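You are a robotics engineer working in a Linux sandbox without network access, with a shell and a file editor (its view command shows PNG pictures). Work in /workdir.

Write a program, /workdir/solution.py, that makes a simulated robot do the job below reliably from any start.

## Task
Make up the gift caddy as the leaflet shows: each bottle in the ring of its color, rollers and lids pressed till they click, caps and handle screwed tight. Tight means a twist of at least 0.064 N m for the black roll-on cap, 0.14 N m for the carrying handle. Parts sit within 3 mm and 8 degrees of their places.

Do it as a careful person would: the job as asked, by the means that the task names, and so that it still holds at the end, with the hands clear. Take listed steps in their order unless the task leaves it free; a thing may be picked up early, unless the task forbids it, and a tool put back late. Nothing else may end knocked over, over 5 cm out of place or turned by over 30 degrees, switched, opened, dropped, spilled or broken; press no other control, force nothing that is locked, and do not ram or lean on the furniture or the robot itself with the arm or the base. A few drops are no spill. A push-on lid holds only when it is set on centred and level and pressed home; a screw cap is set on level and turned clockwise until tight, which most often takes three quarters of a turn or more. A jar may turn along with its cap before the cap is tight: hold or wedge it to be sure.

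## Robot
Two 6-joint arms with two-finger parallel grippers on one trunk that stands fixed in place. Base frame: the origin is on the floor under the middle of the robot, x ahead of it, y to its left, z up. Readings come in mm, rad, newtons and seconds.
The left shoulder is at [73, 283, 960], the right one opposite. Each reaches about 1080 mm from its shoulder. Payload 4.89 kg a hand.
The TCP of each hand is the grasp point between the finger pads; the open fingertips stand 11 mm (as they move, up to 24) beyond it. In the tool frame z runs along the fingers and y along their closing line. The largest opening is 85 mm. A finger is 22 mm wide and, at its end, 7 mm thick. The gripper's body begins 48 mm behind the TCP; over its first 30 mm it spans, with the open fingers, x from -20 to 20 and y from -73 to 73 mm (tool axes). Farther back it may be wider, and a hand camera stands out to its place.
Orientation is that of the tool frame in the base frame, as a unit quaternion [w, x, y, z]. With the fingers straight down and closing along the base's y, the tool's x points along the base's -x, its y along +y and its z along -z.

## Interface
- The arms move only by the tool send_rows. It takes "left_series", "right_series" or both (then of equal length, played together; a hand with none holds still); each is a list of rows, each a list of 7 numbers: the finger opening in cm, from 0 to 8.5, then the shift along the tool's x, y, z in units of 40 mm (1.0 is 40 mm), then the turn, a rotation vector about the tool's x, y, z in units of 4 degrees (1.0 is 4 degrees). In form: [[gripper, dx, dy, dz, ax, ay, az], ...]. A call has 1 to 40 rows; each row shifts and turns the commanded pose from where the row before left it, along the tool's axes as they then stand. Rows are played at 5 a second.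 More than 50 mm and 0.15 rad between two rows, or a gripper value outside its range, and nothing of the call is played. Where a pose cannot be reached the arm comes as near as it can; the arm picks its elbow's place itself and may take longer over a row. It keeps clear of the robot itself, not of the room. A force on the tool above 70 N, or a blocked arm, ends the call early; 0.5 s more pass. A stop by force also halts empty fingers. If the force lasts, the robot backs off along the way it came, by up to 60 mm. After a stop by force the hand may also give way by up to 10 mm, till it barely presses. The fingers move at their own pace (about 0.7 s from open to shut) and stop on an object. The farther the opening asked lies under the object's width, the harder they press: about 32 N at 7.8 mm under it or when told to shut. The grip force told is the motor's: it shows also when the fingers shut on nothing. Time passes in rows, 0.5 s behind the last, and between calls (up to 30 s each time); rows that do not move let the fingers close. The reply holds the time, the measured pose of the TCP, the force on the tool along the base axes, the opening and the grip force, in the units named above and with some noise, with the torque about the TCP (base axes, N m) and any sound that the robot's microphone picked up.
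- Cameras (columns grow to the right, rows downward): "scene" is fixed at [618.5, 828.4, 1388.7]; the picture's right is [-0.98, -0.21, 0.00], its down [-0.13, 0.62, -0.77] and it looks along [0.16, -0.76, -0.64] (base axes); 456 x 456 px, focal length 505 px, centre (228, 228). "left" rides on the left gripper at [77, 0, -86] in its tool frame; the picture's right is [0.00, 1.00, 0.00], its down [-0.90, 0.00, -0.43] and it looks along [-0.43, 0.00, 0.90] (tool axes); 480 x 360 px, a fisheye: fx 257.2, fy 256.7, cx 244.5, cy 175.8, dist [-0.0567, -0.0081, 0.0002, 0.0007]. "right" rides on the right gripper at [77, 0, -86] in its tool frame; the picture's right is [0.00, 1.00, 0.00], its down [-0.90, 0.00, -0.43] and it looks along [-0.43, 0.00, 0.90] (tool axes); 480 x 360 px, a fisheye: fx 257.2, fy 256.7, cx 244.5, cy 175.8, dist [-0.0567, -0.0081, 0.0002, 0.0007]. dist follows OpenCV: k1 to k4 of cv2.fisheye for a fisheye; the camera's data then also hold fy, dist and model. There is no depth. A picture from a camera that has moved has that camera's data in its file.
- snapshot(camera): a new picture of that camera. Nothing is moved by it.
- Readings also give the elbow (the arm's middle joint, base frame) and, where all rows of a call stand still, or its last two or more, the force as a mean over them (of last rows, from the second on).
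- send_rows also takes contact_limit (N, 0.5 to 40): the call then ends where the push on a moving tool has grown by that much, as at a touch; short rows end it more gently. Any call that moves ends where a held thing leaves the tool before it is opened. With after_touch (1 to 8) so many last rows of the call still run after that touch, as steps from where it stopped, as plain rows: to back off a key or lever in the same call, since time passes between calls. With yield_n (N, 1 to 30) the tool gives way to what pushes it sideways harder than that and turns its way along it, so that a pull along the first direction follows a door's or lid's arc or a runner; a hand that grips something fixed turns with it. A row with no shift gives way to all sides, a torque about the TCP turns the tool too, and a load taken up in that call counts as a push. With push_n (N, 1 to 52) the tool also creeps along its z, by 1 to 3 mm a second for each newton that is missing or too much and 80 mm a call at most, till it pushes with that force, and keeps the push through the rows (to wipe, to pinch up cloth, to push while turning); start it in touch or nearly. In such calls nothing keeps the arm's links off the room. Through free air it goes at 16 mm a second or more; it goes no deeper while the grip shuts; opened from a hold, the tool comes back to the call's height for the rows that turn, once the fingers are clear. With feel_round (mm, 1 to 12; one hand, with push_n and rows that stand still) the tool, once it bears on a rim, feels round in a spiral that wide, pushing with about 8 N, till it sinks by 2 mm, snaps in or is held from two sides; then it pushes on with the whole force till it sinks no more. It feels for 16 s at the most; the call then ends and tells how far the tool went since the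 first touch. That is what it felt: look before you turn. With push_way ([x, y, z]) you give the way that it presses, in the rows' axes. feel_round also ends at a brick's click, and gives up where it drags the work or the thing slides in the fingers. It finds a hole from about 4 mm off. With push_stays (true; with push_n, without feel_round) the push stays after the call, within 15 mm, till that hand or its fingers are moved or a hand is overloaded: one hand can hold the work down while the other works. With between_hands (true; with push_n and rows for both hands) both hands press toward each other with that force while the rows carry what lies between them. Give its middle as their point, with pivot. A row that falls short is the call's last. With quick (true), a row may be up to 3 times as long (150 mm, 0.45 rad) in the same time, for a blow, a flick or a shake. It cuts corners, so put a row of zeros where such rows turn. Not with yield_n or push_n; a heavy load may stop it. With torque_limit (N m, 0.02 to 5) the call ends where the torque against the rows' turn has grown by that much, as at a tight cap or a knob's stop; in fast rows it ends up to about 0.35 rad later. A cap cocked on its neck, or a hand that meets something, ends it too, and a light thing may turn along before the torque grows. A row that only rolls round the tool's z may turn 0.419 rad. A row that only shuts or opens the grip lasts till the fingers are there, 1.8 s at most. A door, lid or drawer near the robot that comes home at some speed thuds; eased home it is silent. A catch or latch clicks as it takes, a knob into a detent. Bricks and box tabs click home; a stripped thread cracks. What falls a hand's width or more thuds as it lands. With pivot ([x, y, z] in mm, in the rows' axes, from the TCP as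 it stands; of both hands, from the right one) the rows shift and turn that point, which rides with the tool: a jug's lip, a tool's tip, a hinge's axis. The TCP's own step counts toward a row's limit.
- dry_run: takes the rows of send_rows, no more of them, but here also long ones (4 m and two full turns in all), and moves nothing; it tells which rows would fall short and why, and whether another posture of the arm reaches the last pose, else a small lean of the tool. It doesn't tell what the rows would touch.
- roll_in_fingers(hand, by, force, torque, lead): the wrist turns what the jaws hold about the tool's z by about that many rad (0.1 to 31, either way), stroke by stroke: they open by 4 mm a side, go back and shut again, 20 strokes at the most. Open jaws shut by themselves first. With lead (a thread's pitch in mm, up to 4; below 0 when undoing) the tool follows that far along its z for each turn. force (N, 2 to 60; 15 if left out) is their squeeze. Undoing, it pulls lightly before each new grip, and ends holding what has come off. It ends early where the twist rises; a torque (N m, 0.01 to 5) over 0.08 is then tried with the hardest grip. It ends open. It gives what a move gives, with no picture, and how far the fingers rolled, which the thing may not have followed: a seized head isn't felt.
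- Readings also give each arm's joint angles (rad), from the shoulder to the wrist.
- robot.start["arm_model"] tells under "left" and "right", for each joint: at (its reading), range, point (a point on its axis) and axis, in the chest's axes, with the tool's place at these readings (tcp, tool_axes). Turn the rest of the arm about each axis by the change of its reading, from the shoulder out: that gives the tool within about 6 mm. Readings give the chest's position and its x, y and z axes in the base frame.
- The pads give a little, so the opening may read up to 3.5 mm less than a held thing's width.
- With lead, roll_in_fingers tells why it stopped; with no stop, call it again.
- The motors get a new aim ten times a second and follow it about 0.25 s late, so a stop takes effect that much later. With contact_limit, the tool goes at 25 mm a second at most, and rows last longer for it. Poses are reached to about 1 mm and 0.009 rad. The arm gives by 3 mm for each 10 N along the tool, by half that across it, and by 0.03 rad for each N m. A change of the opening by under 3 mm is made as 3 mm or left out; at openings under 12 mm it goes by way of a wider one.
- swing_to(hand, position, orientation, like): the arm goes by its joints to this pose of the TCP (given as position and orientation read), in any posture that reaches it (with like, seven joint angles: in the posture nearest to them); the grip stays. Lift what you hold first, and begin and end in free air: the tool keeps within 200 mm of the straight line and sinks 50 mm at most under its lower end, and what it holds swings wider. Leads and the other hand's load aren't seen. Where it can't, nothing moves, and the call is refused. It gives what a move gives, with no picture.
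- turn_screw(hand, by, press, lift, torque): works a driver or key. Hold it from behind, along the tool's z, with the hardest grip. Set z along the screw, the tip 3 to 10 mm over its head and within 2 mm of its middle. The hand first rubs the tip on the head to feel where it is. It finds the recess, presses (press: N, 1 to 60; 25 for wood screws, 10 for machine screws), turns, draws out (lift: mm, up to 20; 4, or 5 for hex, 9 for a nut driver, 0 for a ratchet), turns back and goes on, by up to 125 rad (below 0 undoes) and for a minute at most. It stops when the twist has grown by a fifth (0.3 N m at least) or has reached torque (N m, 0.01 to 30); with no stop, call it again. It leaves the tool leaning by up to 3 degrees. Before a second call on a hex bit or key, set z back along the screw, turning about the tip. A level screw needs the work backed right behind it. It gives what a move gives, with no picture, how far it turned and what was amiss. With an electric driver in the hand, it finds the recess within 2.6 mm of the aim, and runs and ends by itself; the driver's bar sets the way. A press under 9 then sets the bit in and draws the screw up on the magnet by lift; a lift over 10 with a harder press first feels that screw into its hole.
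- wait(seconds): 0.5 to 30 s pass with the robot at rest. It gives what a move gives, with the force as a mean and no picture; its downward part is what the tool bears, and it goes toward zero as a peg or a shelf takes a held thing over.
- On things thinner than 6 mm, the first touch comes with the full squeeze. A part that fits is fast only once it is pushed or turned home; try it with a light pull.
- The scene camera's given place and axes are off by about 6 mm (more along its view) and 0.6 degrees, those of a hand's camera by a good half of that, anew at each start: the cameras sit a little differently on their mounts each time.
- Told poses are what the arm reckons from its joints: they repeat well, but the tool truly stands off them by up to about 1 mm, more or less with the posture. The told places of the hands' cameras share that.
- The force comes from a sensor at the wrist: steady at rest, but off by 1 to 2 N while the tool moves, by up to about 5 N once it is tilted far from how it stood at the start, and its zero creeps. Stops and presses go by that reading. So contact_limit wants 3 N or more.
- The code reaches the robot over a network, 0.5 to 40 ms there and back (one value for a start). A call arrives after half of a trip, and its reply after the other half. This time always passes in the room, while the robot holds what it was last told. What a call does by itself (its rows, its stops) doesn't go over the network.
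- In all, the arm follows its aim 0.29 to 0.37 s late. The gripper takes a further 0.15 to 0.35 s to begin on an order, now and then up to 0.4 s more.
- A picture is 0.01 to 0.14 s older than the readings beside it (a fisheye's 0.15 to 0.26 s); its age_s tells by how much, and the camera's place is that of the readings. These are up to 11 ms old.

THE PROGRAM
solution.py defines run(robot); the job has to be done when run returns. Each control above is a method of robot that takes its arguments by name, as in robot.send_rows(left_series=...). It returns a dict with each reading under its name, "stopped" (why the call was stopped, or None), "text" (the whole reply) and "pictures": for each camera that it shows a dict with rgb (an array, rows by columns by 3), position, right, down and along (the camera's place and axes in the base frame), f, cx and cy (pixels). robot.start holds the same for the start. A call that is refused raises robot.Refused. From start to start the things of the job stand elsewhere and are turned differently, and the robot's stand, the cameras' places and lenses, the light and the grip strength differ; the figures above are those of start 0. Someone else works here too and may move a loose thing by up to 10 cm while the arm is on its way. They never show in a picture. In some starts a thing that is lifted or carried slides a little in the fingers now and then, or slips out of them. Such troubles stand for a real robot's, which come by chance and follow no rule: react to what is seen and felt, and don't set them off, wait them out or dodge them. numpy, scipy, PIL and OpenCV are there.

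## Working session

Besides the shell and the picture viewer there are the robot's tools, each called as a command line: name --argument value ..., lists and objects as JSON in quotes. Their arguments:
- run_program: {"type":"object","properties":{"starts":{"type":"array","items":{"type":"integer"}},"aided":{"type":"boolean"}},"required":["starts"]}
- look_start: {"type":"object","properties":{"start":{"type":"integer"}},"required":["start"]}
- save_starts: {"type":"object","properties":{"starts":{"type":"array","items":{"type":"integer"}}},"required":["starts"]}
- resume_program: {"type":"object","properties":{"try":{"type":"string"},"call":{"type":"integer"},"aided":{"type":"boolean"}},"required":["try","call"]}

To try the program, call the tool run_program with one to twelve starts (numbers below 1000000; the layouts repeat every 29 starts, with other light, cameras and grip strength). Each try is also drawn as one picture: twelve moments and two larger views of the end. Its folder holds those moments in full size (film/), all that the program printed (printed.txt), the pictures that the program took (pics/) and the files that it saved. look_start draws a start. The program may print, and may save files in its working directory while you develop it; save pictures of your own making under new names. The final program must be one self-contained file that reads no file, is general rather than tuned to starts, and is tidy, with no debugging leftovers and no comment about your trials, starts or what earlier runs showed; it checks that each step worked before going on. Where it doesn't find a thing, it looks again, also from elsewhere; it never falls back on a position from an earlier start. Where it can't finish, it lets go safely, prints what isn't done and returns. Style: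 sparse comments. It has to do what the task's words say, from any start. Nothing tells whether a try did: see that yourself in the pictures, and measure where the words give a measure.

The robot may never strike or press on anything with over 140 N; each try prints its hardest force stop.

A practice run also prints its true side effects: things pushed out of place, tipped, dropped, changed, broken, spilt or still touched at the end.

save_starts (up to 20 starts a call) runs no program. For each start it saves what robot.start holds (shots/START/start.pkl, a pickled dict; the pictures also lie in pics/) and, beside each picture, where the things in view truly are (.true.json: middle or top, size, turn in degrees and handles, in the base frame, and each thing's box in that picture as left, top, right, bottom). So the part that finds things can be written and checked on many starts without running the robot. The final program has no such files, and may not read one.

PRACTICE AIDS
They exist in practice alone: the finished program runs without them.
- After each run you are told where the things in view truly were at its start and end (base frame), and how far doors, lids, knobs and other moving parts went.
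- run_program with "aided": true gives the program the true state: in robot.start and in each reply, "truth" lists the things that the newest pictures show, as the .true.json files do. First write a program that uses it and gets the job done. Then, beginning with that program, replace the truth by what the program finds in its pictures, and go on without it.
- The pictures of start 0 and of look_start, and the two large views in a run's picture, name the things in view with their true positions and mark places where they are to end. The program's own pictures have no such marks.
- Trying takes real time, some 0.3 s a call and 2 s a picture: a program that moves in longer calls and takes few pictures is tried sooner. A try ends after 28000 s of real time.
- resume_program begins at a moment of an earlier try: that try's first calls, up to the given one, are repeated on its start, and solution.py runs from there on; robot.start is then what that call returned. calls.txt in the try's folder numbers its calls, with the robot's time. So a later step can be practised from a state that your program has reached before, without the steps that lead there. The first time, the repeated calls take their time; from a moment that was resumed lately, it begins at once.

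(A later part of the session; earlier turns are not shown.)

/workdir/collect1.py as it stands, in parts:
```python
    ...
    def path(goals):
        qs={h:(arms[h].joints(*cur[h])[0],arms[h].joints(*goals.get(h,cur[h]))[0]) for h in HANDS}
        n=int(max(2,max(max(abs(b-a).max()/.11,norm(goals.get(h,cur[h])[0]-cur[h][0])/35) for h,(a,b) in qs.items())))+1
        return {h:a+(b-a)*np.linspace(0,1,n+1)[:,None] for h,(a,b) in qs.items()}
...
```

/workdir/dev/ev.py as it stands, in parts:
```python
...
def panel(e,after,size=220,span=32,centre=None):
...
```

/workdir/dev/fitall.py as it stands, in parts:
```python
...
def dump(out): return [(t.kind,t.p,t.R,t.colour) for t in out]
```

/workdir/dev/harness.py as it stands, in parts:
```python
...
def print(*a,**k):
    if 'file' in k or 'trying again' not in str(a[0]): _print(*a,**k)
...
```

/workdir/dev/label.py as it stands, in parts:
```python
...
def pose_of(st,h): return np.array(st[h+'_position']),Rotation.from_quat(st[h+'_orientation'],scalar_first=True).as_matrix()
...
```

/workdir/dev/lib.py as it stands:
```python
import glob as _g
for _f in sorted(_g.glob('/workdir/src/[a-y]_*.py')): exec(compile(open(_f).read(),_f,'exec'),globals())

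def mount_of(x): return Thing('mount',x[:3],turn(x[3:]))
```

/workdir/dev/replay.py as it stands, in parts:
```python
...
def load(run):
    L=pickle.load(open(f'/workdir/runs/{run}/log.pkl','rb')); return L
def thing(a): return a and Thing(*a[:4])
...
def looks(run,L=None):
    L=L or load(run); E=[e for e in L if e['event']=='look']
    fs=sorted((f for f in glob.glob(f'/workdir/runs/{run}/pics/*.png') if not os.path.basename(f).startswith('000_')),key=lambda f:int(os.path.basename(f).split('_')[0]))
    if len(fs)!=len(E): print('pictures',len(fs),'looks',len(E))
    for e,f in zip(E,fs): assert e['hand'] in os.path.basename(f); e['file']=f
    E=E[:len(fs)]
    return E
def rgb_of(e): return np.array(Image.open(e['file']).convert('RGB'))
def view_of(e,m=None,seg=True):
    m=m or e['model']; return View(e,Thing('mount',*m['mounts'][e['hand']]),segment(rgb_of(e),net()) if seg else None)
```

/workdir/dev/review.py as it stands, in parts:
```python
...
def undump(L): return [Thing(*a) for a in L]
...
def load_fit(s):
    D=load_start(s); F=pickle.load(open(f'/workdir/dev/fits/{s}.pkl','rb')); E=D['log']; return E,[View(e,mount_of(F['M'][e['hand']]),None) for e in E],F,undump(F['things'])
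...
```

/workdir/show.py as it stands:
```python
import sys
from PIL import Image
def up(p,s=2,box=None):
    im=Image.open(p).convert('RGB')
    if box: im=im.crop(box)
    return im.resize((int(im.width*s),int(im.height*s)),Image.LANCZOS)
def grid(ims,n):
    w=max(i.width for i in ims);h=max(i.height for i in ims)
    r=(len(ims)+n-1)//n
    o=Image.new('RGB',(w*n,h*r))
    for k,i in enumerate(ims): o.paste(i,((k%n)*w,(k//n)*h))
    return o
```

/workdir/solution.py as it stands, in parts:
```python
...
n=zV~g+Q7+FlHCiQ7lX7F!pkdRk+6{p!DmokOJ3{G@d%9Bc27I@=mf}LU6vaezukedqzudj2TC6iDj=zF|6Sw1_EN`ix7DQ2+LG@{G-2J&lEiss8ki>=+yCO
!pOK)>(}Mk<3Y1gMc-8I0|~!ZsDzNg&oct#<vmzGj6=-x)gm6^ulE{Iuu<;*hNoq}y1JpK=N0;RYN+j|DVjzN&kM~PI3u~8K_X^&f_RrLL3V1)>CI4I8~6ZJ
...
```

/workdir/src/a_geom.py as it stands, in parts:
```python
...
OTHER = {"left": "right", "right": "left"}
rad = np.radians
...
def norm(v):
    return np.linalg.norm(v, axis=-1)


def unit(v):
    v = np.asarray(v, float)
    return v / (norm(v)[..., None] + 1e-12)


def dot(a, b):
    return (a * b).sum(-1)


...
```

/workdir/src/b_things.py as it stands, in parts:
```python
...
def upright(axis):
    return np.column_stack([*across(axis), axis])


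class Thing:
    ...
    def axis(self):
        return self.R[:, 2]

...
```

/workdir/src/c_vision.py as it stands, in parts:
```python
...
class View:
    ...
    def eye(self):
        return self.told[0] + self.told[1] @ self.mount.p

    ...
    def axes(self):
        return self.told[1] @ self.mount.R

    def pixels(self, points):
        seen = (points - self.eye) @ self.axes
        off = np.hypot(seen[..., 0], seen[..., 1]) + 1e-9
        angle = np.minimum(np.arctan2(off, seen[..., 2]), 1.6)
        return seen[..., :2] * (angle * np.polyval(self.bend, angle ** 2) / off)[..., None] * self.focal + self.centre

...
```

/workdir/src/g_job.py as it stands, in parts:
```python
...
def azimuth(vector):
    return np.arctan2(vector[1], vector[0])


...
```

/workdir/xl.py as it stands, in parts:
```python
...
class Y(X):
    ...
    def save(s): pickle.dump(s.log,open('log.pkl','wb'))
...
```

View /workdir/v/a.png

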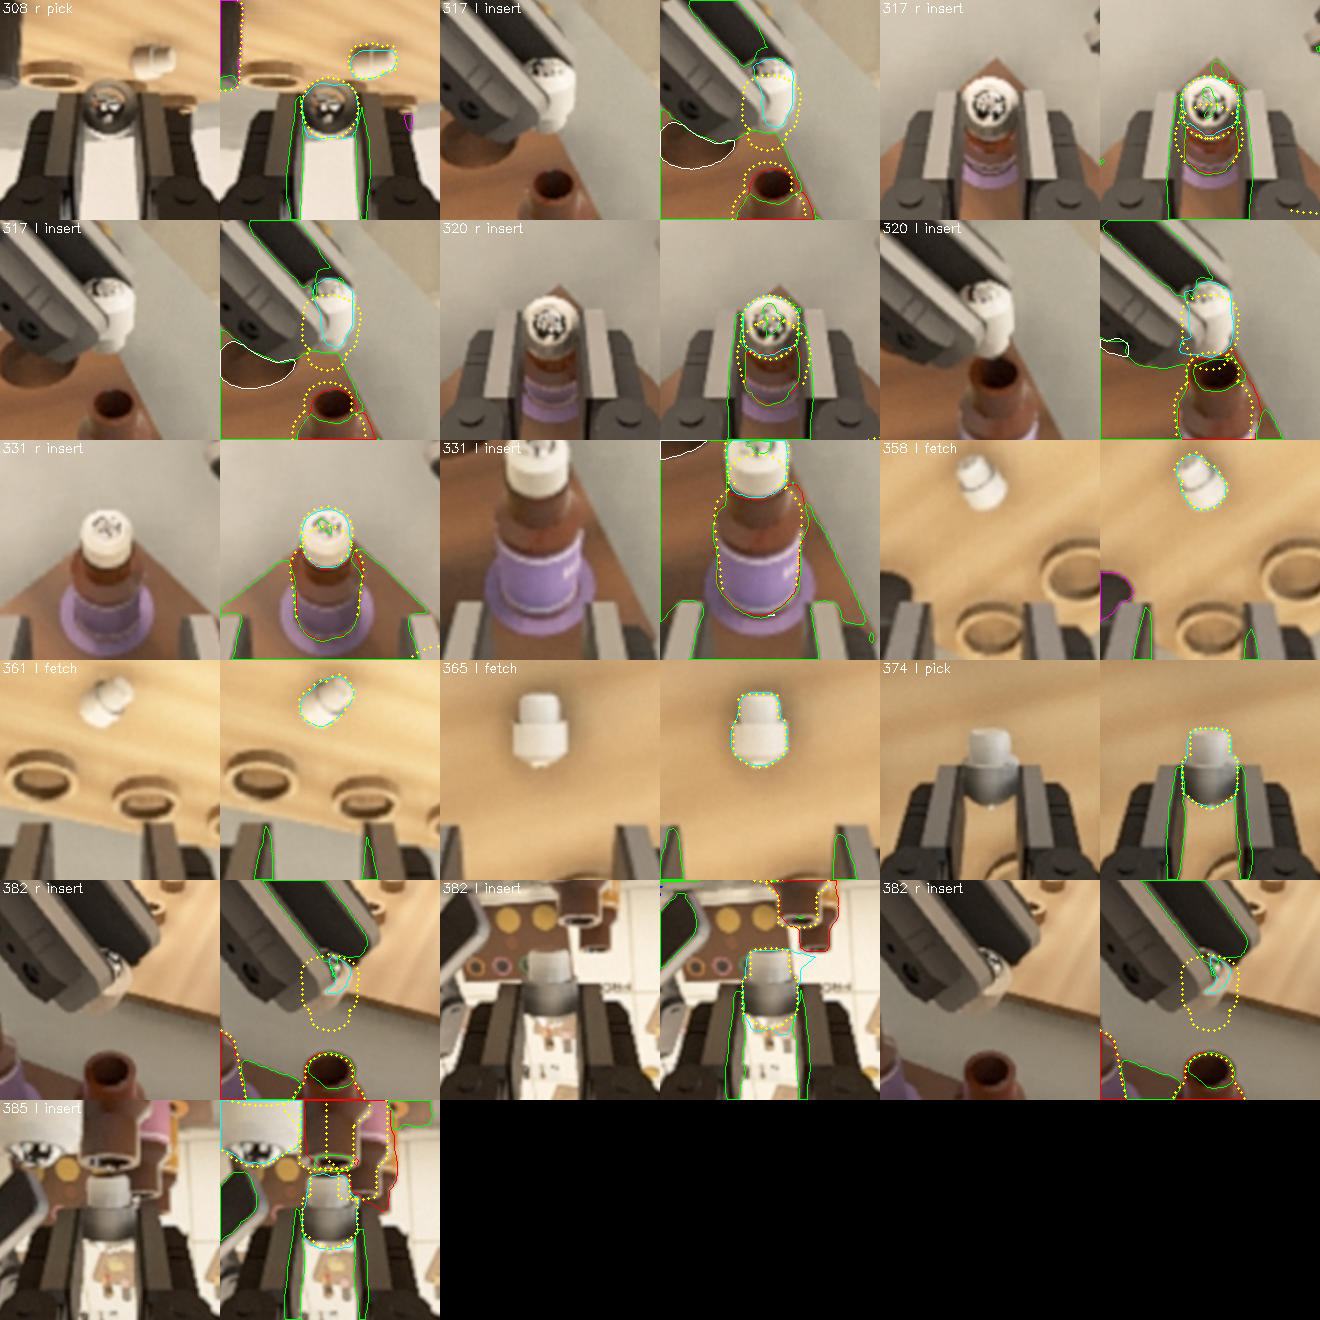

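```bash
cd /workdir/dev; export OPENBLAS_NUM_THREADS=1; cat > slips.py <<'E'
import sys
from replay import *
from label import pose_of
def carries(run):
    L=load(run); out=[]; cur=None
    for e in L:
        if e['event']=='pick': cur=dict(hand=e['hand'],nom=None,looks=[],t=e['t'],kind=e['part'][0],run=run); out.append(cur)
        if e['event']=='look' and cur and e['model']['loads'][cur['hand']]:
            if cur['nom'] is None: cur['nom']=thing(e['model']['loads'][cur['hand']])
            p,R=pose_of(e['state'],cur['hand']); n=cur['nom']; c=p+R@n.middle
            T=[t for t in e['truth'] if t['name'].endswith(n.kind) and norm(t['centre']-c)<40]
            e['true']=None
            if T:
                t=min(T,key=lambda t:norm(t['centre']-c)); e['true']=((t['centre']-c)@R,t['tilt']-np.degrees(np.arccos(np.clip((R@n.axis)[2],-1,1))),t['tilt'],np.array(t['centre']))
            cur['looks'].append(e)
    return [c for c in out if c['nom']]
if __name__=='__main__':
    big=0; tot=Counter(); small={}
    for run in sorted(os.listdir('/workdir/runs')):
        if run[:3] not in sys.argv[1:] or not os.path.exists(f'/workdir/runs/{run}/log.pkl'): continue
        for c in carries(run):
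            S=[];last=None
            for e in c['looks']:
                if e['true'] and e['t']!=last: last=e['t']; S.append((e['t'],*e['true'][:2],pose_of(e['state'],c['hand'])[1][2]))
            if not S: continue
            tot[c['kind']]+=1; S=S[:3]
            if max(norm(s[1]) for s in S)>2.6 or max(abs(s[2]) for s in S)>5:
                print(run[:3],run[9:],c['kind'],'%.0f'%c['t'],'ax',c['nom'].axis.round(1).tolist(),'|',' '.join('%s %.0f°'%(np.rint(s[1]).astype(int).tolist(),s[2]) for s in S),'up',S[-1][3].round(1).tolist())
            else: small.setdefault(c['kind'],[]).append(np.r_[S[-1][1],S[-1][2]])
    print(tot)
    for k,v in small.items(): print(k,len(v),np.mean(v,0).round(2),np.std(v,0).round(2))
E
python slips.py 024 030 | cut -c1-150
```

```text
024 100 roller 356 ax [1.0, 0.0, 0.3] | [2, -1, 2] -27° up [-0.2, -0.0, -1.0]
024 100 roller 400 ax [0.7, -0.0, -0.7] | [2, 0, -1] 0° [2, 1, 0] 2° [1, 0, -1] 2° up [0.7, -0.0, -0.7]
024 100 cap 1042 ax [0.0, -0.0, -1.0] | [3, 0, -1] -0° [2, -1, 0] -0° [2, 0, 0] -0° up [0.0, 0.0, -1.0]
024 89 roller 363 ax [1.0, -0.0, 0.3] | [-1, 0, 2] -37° up [-0.4, 0.0, -0.9]
024 90 bottle 226 ax [-0.7, -0.0, -0.7] | [1, 0, 1] -0° [2, 0, 3] -0° [2, 0, 3] 1° up [-0.7, -0.0, -0.7]
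024 90 roller 326 ax [0.3, 0.0, -1.0] | [1, 0, -1] -8° [1, -1, -1] 8° [1, -1, 0] 8° up [0.3, -0.0, -1.0]
024 90 roller 606 ax [-0.5, 0.9, 0.0] | [0, -1, -1] -7° up [-0.0, 0.0, -1.0]
024 90 roller 655 ax [-1.0, -0.0, 0.3] | [1, -1, 1] -30° up [0.3, -0.0, -1.0]
024 92 bottle 880 ax [-0.3, -0.0, -1.0] | [4, 0, 14] -0° up [-0.3, -0.0, -1.0]
024 92 bottle 1087 ax [0.0, -0.0, -1.0] | [0, 0, 11] -0° up [0.0, -0.0, -1.0]
024 92 pot 3534 ax [0.0, -0.0, -1.0] | [0, -1, 18] -0° up [0.0, -0.0, -1.0]
024 93 roller 473 ax [0.9, -0.0, -0.5] | [1, 1, -1] 0° [3, 0, -1] 3° [2, -1, -1] 2° up [0.9, -0.0, -0.5]
024 95 roller 559 ax [-0.9, -0.0, 0.5] | [0, 0, 0] -34° up [0.1, -0.3, -1.0]
024 95 roller 600 ax [-0.7, 0.0, -0.7] | [1, -1, 0] 30° [2, -1, 0] 30° [2, -1, -1] 30° up [-0.7, 0.0, -0.7]
024 96 roller 350 ax [-0.7, 0.0, -0.7] | [-1, 0, 1] 31° [-2, 0, 1] 32° [-2, -1, 1] 32° up [-0.7, -0.0, -0.7]
024 97 bottle 80 ax [-0.3, -0.0, -1.0] | [0, 0, 0] -1° [0, 0, 0] -0° [0, 0, 4] -0° up [-0.3, 0.0, -1.0]
024 98 roller 522 ax [-0.5, -0.0, -0.9] | [1, 0, -2] 47° [0, -1, -1] 50° [1, -1, -2] 50° up [-0.5, -0.0, -0.9]
030 101 bottle 121 ax [0.0, 0.0, -1.0] | [-1, -1, 0] 1° [0, 0, -1] -0° [0, 0, 3] -0° up [0.0, 0.0, -1.0]
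030 101 roller 608 ax [-0.0, -0.0, -1.0] | [0, 0, -2] -2° [0, 0, -3] 3° [0, 0, -3] 3° up [-0.0, 0.0, -1.0]
030 101 roller 680 ax [-0.7, 0.0, -0.7] | [5, 0, 0] 31° [4, -1, 1] 149° [4, -1, 0] 149° up [-0.7, 0.0, -0.7]
030 101 roller 851 ax [0.7, -0.0, -0.7] | [0, 0, 0] -0° [2, -1, -1] 2° [3, 0, -1] 2° up [0.7, 0.0, -0.7]
030 101 roller 925 ax [-1.0, 0.0, 0.3] | [1, 0, 0] -33° up [0.3, -0.1, -0.9]
030 102 bottle 460 ax [-0.7, 0.0, -0.7] | [0, -1, 1] -0° [1, 1, 1] 180° [1, 1, 1] 179° up [-0.7, -0.0, -0.7]
030 102 roller 764 ax [0.7, 0.7, -0.0] | [-1, -2, 0] -21° up [-0.5, 0.0, -0.8]
030 102 roller 940 ax [0.7, 0.0, -0.7] | [0, 1, 1] 25° [0, -1, 2] 155° [1, 0, 1] 155° up [0.7, -0.0, -0.7]
030 103 bottle 245 ax [-0.3, -0.0, -1.0] | [-1, 0, 0] -0° [0, -1, -1] -0° [0, -1, 2] 0° up [-0.3, 0.0, -1.0]
030 103 bottle 302 ax [-1.0, 0.0, 0.0] | [3, -1, -1] -0° up [-0.0, 0.0, -1.0]
030 104 roller 253 ax [-1.0, -0.0, 0.3] | [0, 0, -1] -20° up [0.1, 0.0, -1.0]
030 104 roller 552 ax [-0.3, -0.0, -1.0] | [-1, -1, 1] -16° [0, -1, 0] 16° [0, 0, 1] -12° up [-0.0, 0.0, -1.0]
030 104 roller 614 ax [1.0, -0.0, 0.3] | [-1, 0, 1] -34° up [-0.3, -0.1, -0.9]
030 104 roller 688 ax [-0.7, -0.0, -0.7] | [-1, -1, -1] 29° [-1, 0, -1] 19° [0, -1, -1] 19° up [-0.8, 0.0, -0.6]
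030 104 roller 1148 ax [-0.0, 0.0, -1.0] | [-2, 1, 0] -5° [-1, 1, 1] -6° [-1, 2, 1] -6° up [0.2, -0.0, -1.0]
030 105 bottle 127 ax [-0.9, -0.0, -0.5] | [1, 0, 1] 0° [1, 0, 2] -0° [2, 1, 2] -0° up [-0.9, 0.0, -0.5]
030 105 roller 323 ax [1.0, 0.0, 0.3] | [1, 1, 2] 8° up [-0.4, 0.1, -0.9]
030 105 roller 360 ax [0.7, -0.0, -0.7] | [0, 1, -1] 0° [0, 0, -1] 6° [0, 0, -2] 7° up [0.7, 0.0, -0.7]
030 105 roller 432 ax [-0.3, 0.0, -1.0] | [0, -1, -1] -8° [0, 0, -1] 9° [0, 0, -1] 10° up [-0.3, 0.0, -1.0]
030 106 roller 405 ax [-1.0, -0.0, -0.3] | [-2, 0, 1] 26° up [-0.2, 0.1, -1.0]
030 106 roller 444 ax [0.7, 0.0, -0.7] | [1, 0, 0] 21° [0, 0, 0] 21° [1, 0, 0] 21° up [0.7, -0.0, -0.7]
030 106 roller 548 ax [-0.7, -0.0, -0.7] | [-1, 1, 0] 25° [0, 1, 1] 26° [-1, 0, 0] 26° up [-0.7, 0.0, -0.7]
030 106 roller 657 ax [-0.5, 0.9, -0.0] | [-3, 0, 0] 0° [-2, 0, 0] 0° [-3, 0, 0] 0° up [0.0, -0.0, -1.0]
030 107 roller 458 ax [-0.7, -0.0, -0.7] | [0, 0, 0] 22° [0, 0, 1] 22° [1, 1, 1] 22° up [-0.7, -0.0, -0.7]
030 107 roller 801 ax [1.0, -0.0, 0.3] | [-1, 0, 2] -39° up [-0.4, -0.1, -0.9]
030 107 roller 882 ax [-0.7, -0.0, -0.7] | [1, 0, -1] 30° up [0.3, 0.1, -1.0]
030 108 roller 286 ax [-0.3, 0.0, -1.0] | [0, 0, -1] -10° [-1, 0, 0] 10° [0, 0, 0] 10° up [-0.3, 0.0, -1.0]
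030 108 roller 623 ax [0.7, -0.0, -0.7] | [-1, 0, 1] 0° [-1, 0, 1] 178° [-1, 0, 1] 178° up [0.7, 0.0, -0.7]
030 108 roller 856 ax [-0.3, -0.0, -1.0] | [0, 0, 0] -9° [0, -1, -1] 10° [0, -1, -1] 10° up [-0.3, 0.0, -1.0]
030 108 roller 1688 ax [-0.3, -0.0, -1.0] | [-1, 1, -1] 133° [0, 0, -1] 133° [-1, 0, -1] 133° up [-0.3, -0.0, -1.0]
030 108 roller 2154 ax [-1.0, 0.0, -0.3] | [0, 0, -1] 28° up [0.2, 0.2, -1.0]
030 109 roller 563 ax [0.7, -0.0, -0.7] | [0, 0, -1] 28° [0, 0, 0] 156° [0, 0, 0] 155° up [0.7, 0.0, -0.7]
030 109 roller 689 ax [0.9, -0.0, -0.5] | [-4, 1, 3] 4° [-5, 1, 4] 142° [-4, 1, 3] 143° up [0.9, 0.0, -0.5]
030 110 roller 572 ax [-0.9, 0.0, -0.5] | [0, 0, -2] 29° [0, 0, -2] 29° [0, 0, -2] 29° up [-0.8, 0.0, -0.5]
030 111 roller 623 ax [1.0, -0.0, 0.3] | [1, -1, 1] -33° up [-0.3, -0.1, -1.0]
030 111 roller 743 ax [0.9, 0.0, 0.5] | [1, 0, 1] -36° up [-0.1, 0.1, -1.0]
030 111 roller 982 ax [-0.7, -0.0, -0.7] | [3, 0, -1] 34° [4, 0, -1] 146° [4, 0, -1] 146° up [-0.7, -0.0, -0.7]
030 111 roller 1156 ax [1.0, 0.0, 0.3] | [-1, 0, 0] -28° up [-0.2, -0.0, -1.0]
Counter({'bottle': 171, 'roller': 118, 'pot': 89, 'cap': 49, 'dipper': 17})
bottle 162 [ 0.35 -0.24  0.11  0.02] [0.59 0.48 0.52 0.4 ]
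roller 74 [ 0.14 -0.1   0.1   0.42] [0.8  0.5  0.6  1.17]
cap 48 [-0.06 -0.1  -0.1  -0.01] [0.6  0.52 0.42 0.39]
pot 88 [ 0.02 -0.03 -0.05 -0.07] [0.47 0.64 0.39 0.39]
dipper 17 [ 0.27 -0.13 -0.03 -0.07] [0.57 0.61 0.34 0.32]
```

```bash
cd /workdir/dev; export OPENBLAS_NUM_THREADS=1; cat > rollers.py <<'E'
import sys
from replay import *
from label import pose_of
from slips import carries
tl=lambda a:np.degrees(np.arccos(np.clip(a[2],-1,1)))
rows=[]
for run in sorted(os.listdir('/workdir/runs')):
    if run[:3] not in sys.argv[1:] or not os.path.exists(f'/workdir/runs/{run}/log.pkl'): continue
    L=load(run); C={c['t']:c for c in carries(run)}; last=None; pd=[]
    for e in L:
        if e['event']=='look': last=e
        if e['event']=='let_go' and e['model']['loose'] and e['model']['loose'][-1][0]=='roller': pd.append(thing(e['model']['loose'][-1]).middle)
        if e['event']=='pick' and e['part'][0]=='roller':
            t=thing(e['part']); T=[x for x in last['truth'] if x['name'].endswith('roller') and norm(x['centre']-t.middle)<25]
            if not T: print(run,'%.0f'%e['t'],'no truth'); continue
            x=min(T,key=lambda x:norm(x['centre']-t.middle)); c=C.get(e['t']); aft=c and c['looks'][0]['true']
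            R=pose_of(e['state'],e['hand'])[1]
            rows.append((round(x['tilt']/10),'%s %4.0f est %3.0f true %3.0f after %s err %s z %.0f ax %s dyaw %.0f'%(run[:3]+run[9:],e['t'],tl(t.axis),x['tilt'],aft and '%3.0f'%aft[2],np.round(t.middle-x['centre']).astype(int).tolist(),x['centre'][2],(t.axis@R).round(1).tolist(),(np.degrees(azimuth(t.axis))-x['yaw']+90)%180-90),abs(tl(t.axis)-x['tilt'])<5 and aft and abs(aft[2]-x['tilt'])<5))
print(Counter((r[0]*10,bool(r[2])) for r in rows))
for r in sorted(rows):
    if not r[2]: print(r[1])
E
python rollers.py 024 030 | cut -c1-150
```

```text
Counter({(90, True): 77, (90, False): 30, (0, False): 6, (0, True): 2, (130, True): 2, (130, False): 1, (180, False): 1, (110, False): 1, (110, True):
02490  326 est   8 true   0 after   0 err [-1, 0, 0] z 765 ax [0.2, -0.0, -1.0] dyaw -28
030104  552 est  16 true   0 after   0 err [0, 1, 1] z 765 ax [-0.2, -0.1, -1.0] dyaw -12
030104 1148 est   6 true   0 after   1 err [1, -2, 0] z 828 ax [-0.0, 0.0, -1.0] dyaw 3
030105  432 est   9 true   0 after   1 err [0, -1, -1] z 828 ax [-0.2, 0.0, -1.0] dyaw -20
030108  286 est  10 true   0 after   0 err [0, 0, 0] z 765 ax [-0.3, 0.0, -0.9] dyaw -5
030108  856 est  10 true   0 after   1 err [1, -1, -1] z 828 ax [-0.2, -0.0, -1.0] dyaw 10
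024100  356 est 117 true  90 after  90 err [2, 0, 2] z 758 ax [1.0, -0.0, 0.3] dyaw 81
02489  363 est 127 true  90 after  90 err [0, 1, 2] z 748 ax [1.0, 0.0, 0.3] dyaw -18
02490  606 est  90 true  90 after  83 err [-1, 0, 0] z 758 ax [-0.5, 0.9, 0.0] dyaw -89
02490  655 est 119 true  90 after  89 err [-1, 0, 1] z 748 ax [-1.0, 0.0, 0.3] dyaw 75
02495  531 est  90 true  90 after None err [0, 0, 0] z 748 ax [0.0, 1.0, -0.0] dyaw 88
02495  559 est 124 true  90 after  90 err [-1, 0, 0] z 748 ax [-0.9, 0.0, 0.5] dyaw 77
02495  600 est  60 true  90 after  90 err [0, 0, -1] z 748 ax [-0.7, -0.1, -0.7] dyaw -80
02495  694 est  90 true  90 after None err [0, 0, 0] z 748 ax [0.0, 1.0, 0.0] dyaw 90
02496  350 est  59 true  90 after  90 err [0, 1, 2] z 758 ax [-0.6, 0.0, -0.8] dyaw 89
02498  522 est  43 true  90 after  90 err [1, 1, -2] z 748 ax [-0.5, 0.0, -0.9] dyaw -23
030101  680 est  59 true  90 after  90 err [2, -2, -1] z 758 ax [-0.7, -0.1, -0.7] dyaw 71
030101  925 est 123 true  90 after  90 err [-1, 1, -1] z 758 ax [-0.9, 0.1, 0.4] dyaw 85
030102  764 est 111 true  90 after  90 err [-2, 1, 0] z 758 ax [0.7, 0.7, -0.1] dyaw -83
030102  940 est  65 true  90 after  90 err [0, -1, 1] z 748 ax [0.8, -0.0, -0.6] dyaw -84
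030104  253 est 110 true  90 after  90 err [0, 0, -1] z 748 ax [-1.0, -0.1, 0.2] dyaw -86
030104  614 est 124 true  90 after  90 err [-2, 1, 0] z 758 ax [0.9, 0.0, 0.4] dyaw -86
030104  688 est  61 true  90 after  90 err [-1, 0, 0] z 748 ax [-0.7, 0.1, -0.7] dyaw -89
030106  405 est  64 true  90 after  90 err [-1, -2, 1] z 748 ax [-1.0, 0.0, -0.3] dyaw -67
030106  444 est  69 true  90 after  90 err [2, -1, 0] z 748 ax [0.7, 0.2, -0.6] dyaw 1
030106  548 est  65 true  90 after  90 err [0, 0, 0] z 748 ax [-0.7, -0.0, -0.7] dyaw -80
030107  329 est  56 true  90 after None err [1, -1, 2] z 748 ax [-0.7, 0.0, -0.7] dyaw -83
030107  458 est  68 true  90 after  90 err [0, -1, 0] z 748 ax [-0.7, -0.0, -0.7] dyaw -85
030107  801 est 129 true  90 after  90 err [-1, 2, 1] z 748 ax [0.9, -0.0, 0.3] dyaw -76
030107  882 est  60 true  90 after  90 err [0, 0, 0] z 748 ax [-0.7, -0.0, -0.7] dyaw 83
030109  563 est  64 true  90 after  92 err [1, 0, 0] z 748 ax [0.8, -0.0, -0.7] dyaw 79
030110  572 est  61 true  90 after  90 err [0, 1, -2] z 758 ax [-0.9, 0.1, -0.5] dyaw 84
030111  623 est 121 true  90 after  88 err [0, 1, 1] z 748 ax [0.9, -0.1, 0.3] dyaw -0
030111  743 est 126 true  90 after  90 err [0, 0, 1] z 758 ax [0.9, 0.1, 0.5] dyaw 88
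030111  982 est  56 true  90 after  90 err [2, 0, -2] z 748 ax [-0.7, 0.0, -0.8] dyaw 88
030111 1156 est 118 true  90 after  90 err [0, 1, 0] z 748 ax [1.0, 0.0, 0.3] dyaw -82
030108 2154 est  85 true 113 after 113 err [0, 1, -1] z 829 ax [-0.9, -0.0, -0.3] dyaw -56
030105  323 est 126 true 134 after 134 err [0, 0, 2] z 750 ax [1.0, -0.0, 0.3] dyaw -68
030108 1688 est  47 true 180 after 180 err [0, 1, 0] z 830 ax [-0.2, -0.0, -1.0] dyaw -30
```

```bash
cd /workdir/dev; export OPENBLAS_NUM_THREADS=1; cat m4.log | cut -c1-200; cat > pk.py <<'E'
# the three looks before some picks
import sys
from ev import *
ims=[]
for a in sys.argv[1:]:
    s,t=a.split('@'); run=[r for r in os.listdir('/workdir/runs') if r.endswith('start'+s)][-1]; L=load(run); E=looks(run,L)
    i=min((k for k,e in enumerate(L) if e['event']=='pick'),key=lambda k:abs(L[k]['t']-float(t))); part=thing(L[i]['part'])
    for e in [e for e in L[:i] if e['event']=='look'][-3:]: ims.append(panel(e,L[i],200,float(os.environ.get('S',22)),part.middle))
grid(ims,3).save('/workdir/v/a.png')
E
python pk.py 101@680 109@563 111@982 108@623 110@572 107@458 107@801
```

```text
/workdir/dev/mk2.py:96: RuntimeWarning: overflow encountered in cast
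  v.depth=C.z.astype(np.float16); C.c[:]=0
030_start101 190 pictures; shift rms [0.27 0.33 0.4 ] off 1 held b0.43 b0.35 b0.46 b0.58 b0.56 b0.60 b0.52 b0.44 r0.40 r0.41 r0.41 r0.38 r0.62 r0.14 r0.60 c0.65 c0.56 c0.52 c0.39 c0.55 p0.61 p0.57 p0.
67s
```

View /workdir/v/a.png

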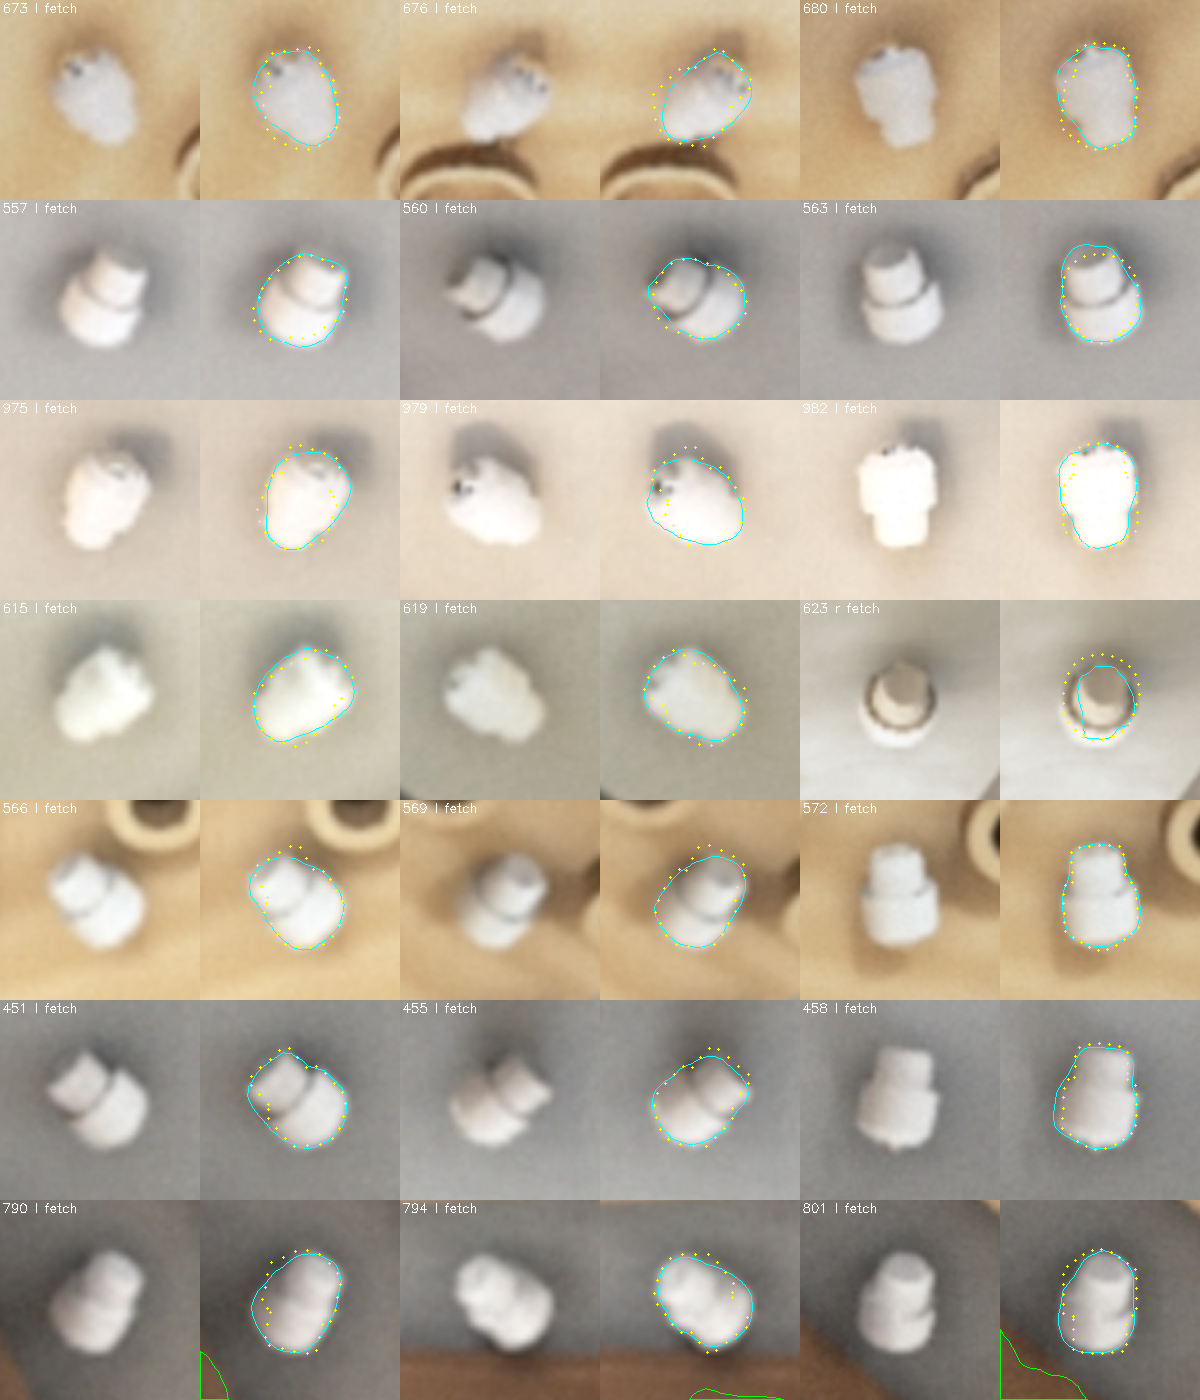

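```bash
cd /workdir/dev; export OPENBLAS_NUM_THREADS=1; cat m4.log | grep -v Warn | cut -c1-100; cat data.py; ls ../runs | sed 's/_start.*//' | uniq -c | tr '\n' ';'; python - <<'E'
from replay import *
L=load('030_start112'); e=[e for e in L if e['event']=='look'][60]
print({k:(v if k not in('model','state','truth') else '') for k,v in e.items()}); print([t for t in e['truth'] if 'roller' in t['name']][:2])
E
grep -n "def across" -A8 ../src/a_geom.py; sed -n 1,40p ../src/a_geom.py
```

```text
  v.depth=C.z.astype(np.float16); C.c[:]=0
030_start101 190 pictures; shift rms [0.27 0.33 0.4 ] off 1 held b0.43 b0.35 b0.46 b0.58 b0.56 b0.60
67s
030_start102 190 pictures; shift rms [0.22 0.27 0.3 ] off 0 held b0.44 b0.38 b0.37 b0.48 b0.58 b0.42
63s
030_start103 143 pictures; shift rms [0.27 0.26 0.41] off 6 held b0.33 b0.31 b0.44 b0.50 b0.48 b0.50
44s
import sys,pickle,glob,json,os,numpy as np,cv2
sys.path[:0]=['/workdir','/workdir/src','/workdir/dev']
from PIL import Image
def rundir(s): return glob.glob(f'/workdir/runs/01[567]_start{s}')[0]
def load_run(d):
    L=pickle.load(open(d+'/log.pkl','rb')); fs=sorted(glob.glob(d+'/pics/*.png')); fs=[f for f in fs if not os.path.basename(f).startswith('000_')]
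    assert len(fs)==len(L['log']),(len(fs),len(L['log']))
    for e,f in zip(L['log'],fs):
        assert e['hand'] in os.path.basename(f); e['file']=f; e['rgb']=np.array(Image.open(f).convert('RGB'))
    return L
def truth(layout):
    out=[]
    for f in glob.glob(f'/workdir/shots/{layout}/pics/*.true.json')+glob.glob(f'/workdir/shots/{layout+29}/pics/*.true.json'):
        for t in json.load(open(f))['things']:
            if not any(o['name']==t['name'] and np.abs(np.subtract(o['centre'],t['centre'])).max()<3 for o in out): out.append(t)
    return sorted(out,key=lambda t:'caddy' not in t['name'])
def load_start(s):
    D=load_run(rundir(s)); D['truth']=D['truth'] or truth(s%29); return D
def cal_cam(e,x):
    from cam import Cam; from a_geom import turn
    c=Cam(e);k=4+(0 if e['hand']=='left' else 6); c.p=c.p+c.R@x[k:k+3];c.R=c.R@turn(x[k+3:k+6]/200); return c
      1 002;      1 004;      1 005;      1 006;      1 007;      1 008;      1 009;      1 010;      1 011;      1 012;      1 013;      1 014;      4 015;     12 016;     12 017;      1 018;      1 019;      1 020;      1 021;      1 022;      2 023;     12 024;      1 025;      1 026;      1 027;      1 028;      1 029;     12 030;{'position': array([801.4,   9.3, 907.8]), 'right': array([ 0.2644,  0.9644, -0.0036]), 'down': array([ 0.749 , -0.2029,  0.6308]), 'along': array([ 0.6076, -0.1695, -0.7759]), 'f': 257.2, 'cx': 244.5, 'cy': 175.8, 'fy': 256.7, 'dist': array([-0.0567, -0.0081,  0.0002,  0.0007]), 'model': '', 'age_s': 0.169, 'event': 'look', 'hand': 'left', 'tag': 'insert', 'n': '', 't': 266.0, 'state': '', 'truth': ''}
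[{'name': 'ball roller', 'centre': [715.0, 330.0, 758.0], 'size': [16.0, 16.0, 22.0], 'yaw': 64.0, 'tilt': 90, 'foot_top_z': [747.0, 769.0]}, {'name': 'ball roller', 'centre': [819.0, 202.0, 758.0], 'size': [16.0, 16.0, 22.0], 'yaw': 72.0, 'tilt': 90, 'foot_top_z': [747.0, 769.0]}]
62:def across(axis):
63-    """Two unit vectors square to the axis; the first is level."""
64-    first = unit(np.cross(UP, axis)) if abs(axis[2]) < 0.999 else unit(np.cross(axis, [1.0, 0, 0]))
65-    return first, np.cross(axis, first)
66-
67-
68-def downward(yaw=0.0, pitch=0.0):
69-    """Fingers down, then pitched forward, then turned about the vertical."""
70-    return turn(UP * yaw) @ turn([0, -pitch, 0]) @ np.diag([-1.0, 1, -1])
"""Makes up the gift caddy: bottles, rollers, caps, pots, lids, dipper, handle.

Lengths are in mm, angles in rad. Every part is a solid of revolution, and its pose is
its foot (the middle of its lower end) and its axis.
"""
import base64
import io
import itertools
import lzma
from collections import Counter, namedtuple
from contextlib import suppress
from functools import lru_cache

import cv2
import numpy as np
from numpy.lib.stride_tricks import sliding_window_view
from scipy.linalg import block_diag
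from scipy.spatial.distance import cdist
from scipy.spatial.transform import Rotation

UP = np.array([0.0, 0.0, 1.0])
HANDS = ("left", "right")
SIDE = {"left": 1, "right": -1}
OTHER = {"left": "right", "right": "left"}
rad = np.radians


class Trouble(Exception):
    """A step did not work; the job looks again and goes on."""


class CaddyMoved(Trouble):
    def __str__(self):
        return "the caddy is not where it was"


def norm(v):
    return np.linalg.norm(v, axis=-1)
```

```bash
cd /workdir/dev; export OPENBLAS_NUM_THREADS=1; mkdir -p ../ds/r; cat > mkr.py <<'E'
# rectified crops of rollers: python mkr.py a | run...
import sys
from review import load_fit,undump
from replay import *
from label import pose_of
N,MM=84,.65
def crop(rgb,v,c):
    F=upright(unit(c-v.eye)); g=(np.arange(N)+.5-N/2)*MM
    uv=v.pixels(c+g[None,:,None]*F[:,0]+g[:,None,None]*F[:,1]).astype(np.float32)
    return cv2.remap(rgb,uv,None,cv2.INTER_CUBIC),F
def usable(v,c):
    u=v.pixels(c); return norm(c-v.eye)<400 and 12<u[0]<468 and 10<u[1]<350 and norm(u-v.centre)<240 and dot(unit(c-v.eye),v.axes[:,2])>.3
def save(name,ims,meta,clusters):
    np.save(f'/workdir/ds/r/{name}.npy',np.array(ims)); pickle.dump((meta,clusters),open(f'/workdir/ds/r/{name}.pkl','wb')); print(name,len(ims),len(clusters),flush=True)
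if sys.argv[1]=='a':
    ims=[];meta=[];cl=[]
    for s in range(58,86):
        E,V,F,T=load_fit(s)
        for t in T:
            if t.kind!='roller': continue
            cl.append(dict(axis=t.axis,hand=None,name=f'a{s}'))
            for e,v in zip(E,V):
                if usable(v,t.middle): im,Fr=crop(e['rgb'],v,t.middle); ims.append(im); meta.append(dict(cl=len(cl)-1,F=Fr,R=np.eye(3),d=norm(t.middle-v.eye),own=False))
    save('a',ims,meta,cl)
for run in sys.argv[1:]*(sys.argv[1]!='a'):
    L=load(run); E=looks(run,L); lay=int(run.split('start')[1])%29; sv=[e for e in L if e['event']=='survey']
    if not sv: continue
    clean=[t for t in undump(pickle.load(open(f'/workdir/dev/fits/{58+lay}.pkl','rb'))['things']) if t.kind=='roller'] if lay<28 else []
    g=0
    for e in L: g+=e['event']=='pick'; e['grasp']=g
    ims=[];meta=[];cl=[];keys={}; seen=[]; nominal={}
    for e in E:
        sig=np.r_[e['position'],100*np.array(e['along']),e['state'][OTHER[e['hand']]+'_position'],100*e['grasp']]
        if any(norm(sig-o)<3 for o in seen): continue
        seen.append(sig); v=view_of(e,sv[0]['model'],False); rgb=None
        for t in e['truth']:
            if 'roller' not in t['name']: continue
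            c=np.array(t['centre']); hand=None; R=np.eye(3)
            for h,a in e['model']['loads'].items():
                if a and a[0]=='roller' and e['state'][h+'_grasp_force']>8 and norm(pose_of(e['state'],h)[0]-c)<32: hand=h; R=pose_of(e['state'],h)[1]; nominal.setdefault(e['grasp'],thing(a).axis)
            key=('h',e['grasp']) if hand else (*t['centre'],t['tilt'],round(t['yaw']/4))
            same=[x for x in clean if norm(x.middle-c)<1.6 and abs(np.degrees(np.arccos(x.axis[2]))-t['tilt'])<7 and (abs(t['tilt']-90)>3 or abs(np.sin(azimuth(x.axis)-rad(t['yaw'])))>.97)] if not hand else []
            if same: c=same[0].middle
            if key not in keys: keys[key]=len(cl); cl.append(dict(axis=same[0].axis if same else None,hand=hand,nominal=nominal[e['grasp']] if hand else None,obs=[],name='%s@%.0f'%(run[9:],e['t']),c=c))
            cl[keys[key]]['obs'].append((R,t['tilt'],t['yaw']))
            if usable(v,c):
                rgb=rgb_of(e) if rgb is None else rgb; im,Fr=crop(rgb,v,c); ims.append(im); meta.append(dict(cl=keys[key],F=Fr,R=R,d=norm(c-v.eye),own=hand==e['hand']))
    save(run,ims,meta,cl)
E
python mkr.py a; python mkr.py $(cd ../runs; ls -d 024_* 030_*) | tr '\n' ';'; du -sh ../ds/r
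```

```text
a 967 112
024_start100 486 23;024_start89 557 28;024_start90 615 26;024_start91 675 30;024_start92 423 4;024_start93 405 18;024_start94 570 34;024_start95 562 31;024_start96 535 31;024_start97 633 26;024_start98 559 30;030_start101 642 38;030_start102 634 34;030_start103 190 7;030_start104 682 41;030_start105 154 11;030_start106 236 20;030_start107 733 41;030_start108 735 37;030_start109 266 17;030_start110 153 12;030_start111 806 54;030_start112 154 13;255M	../ds/r
```

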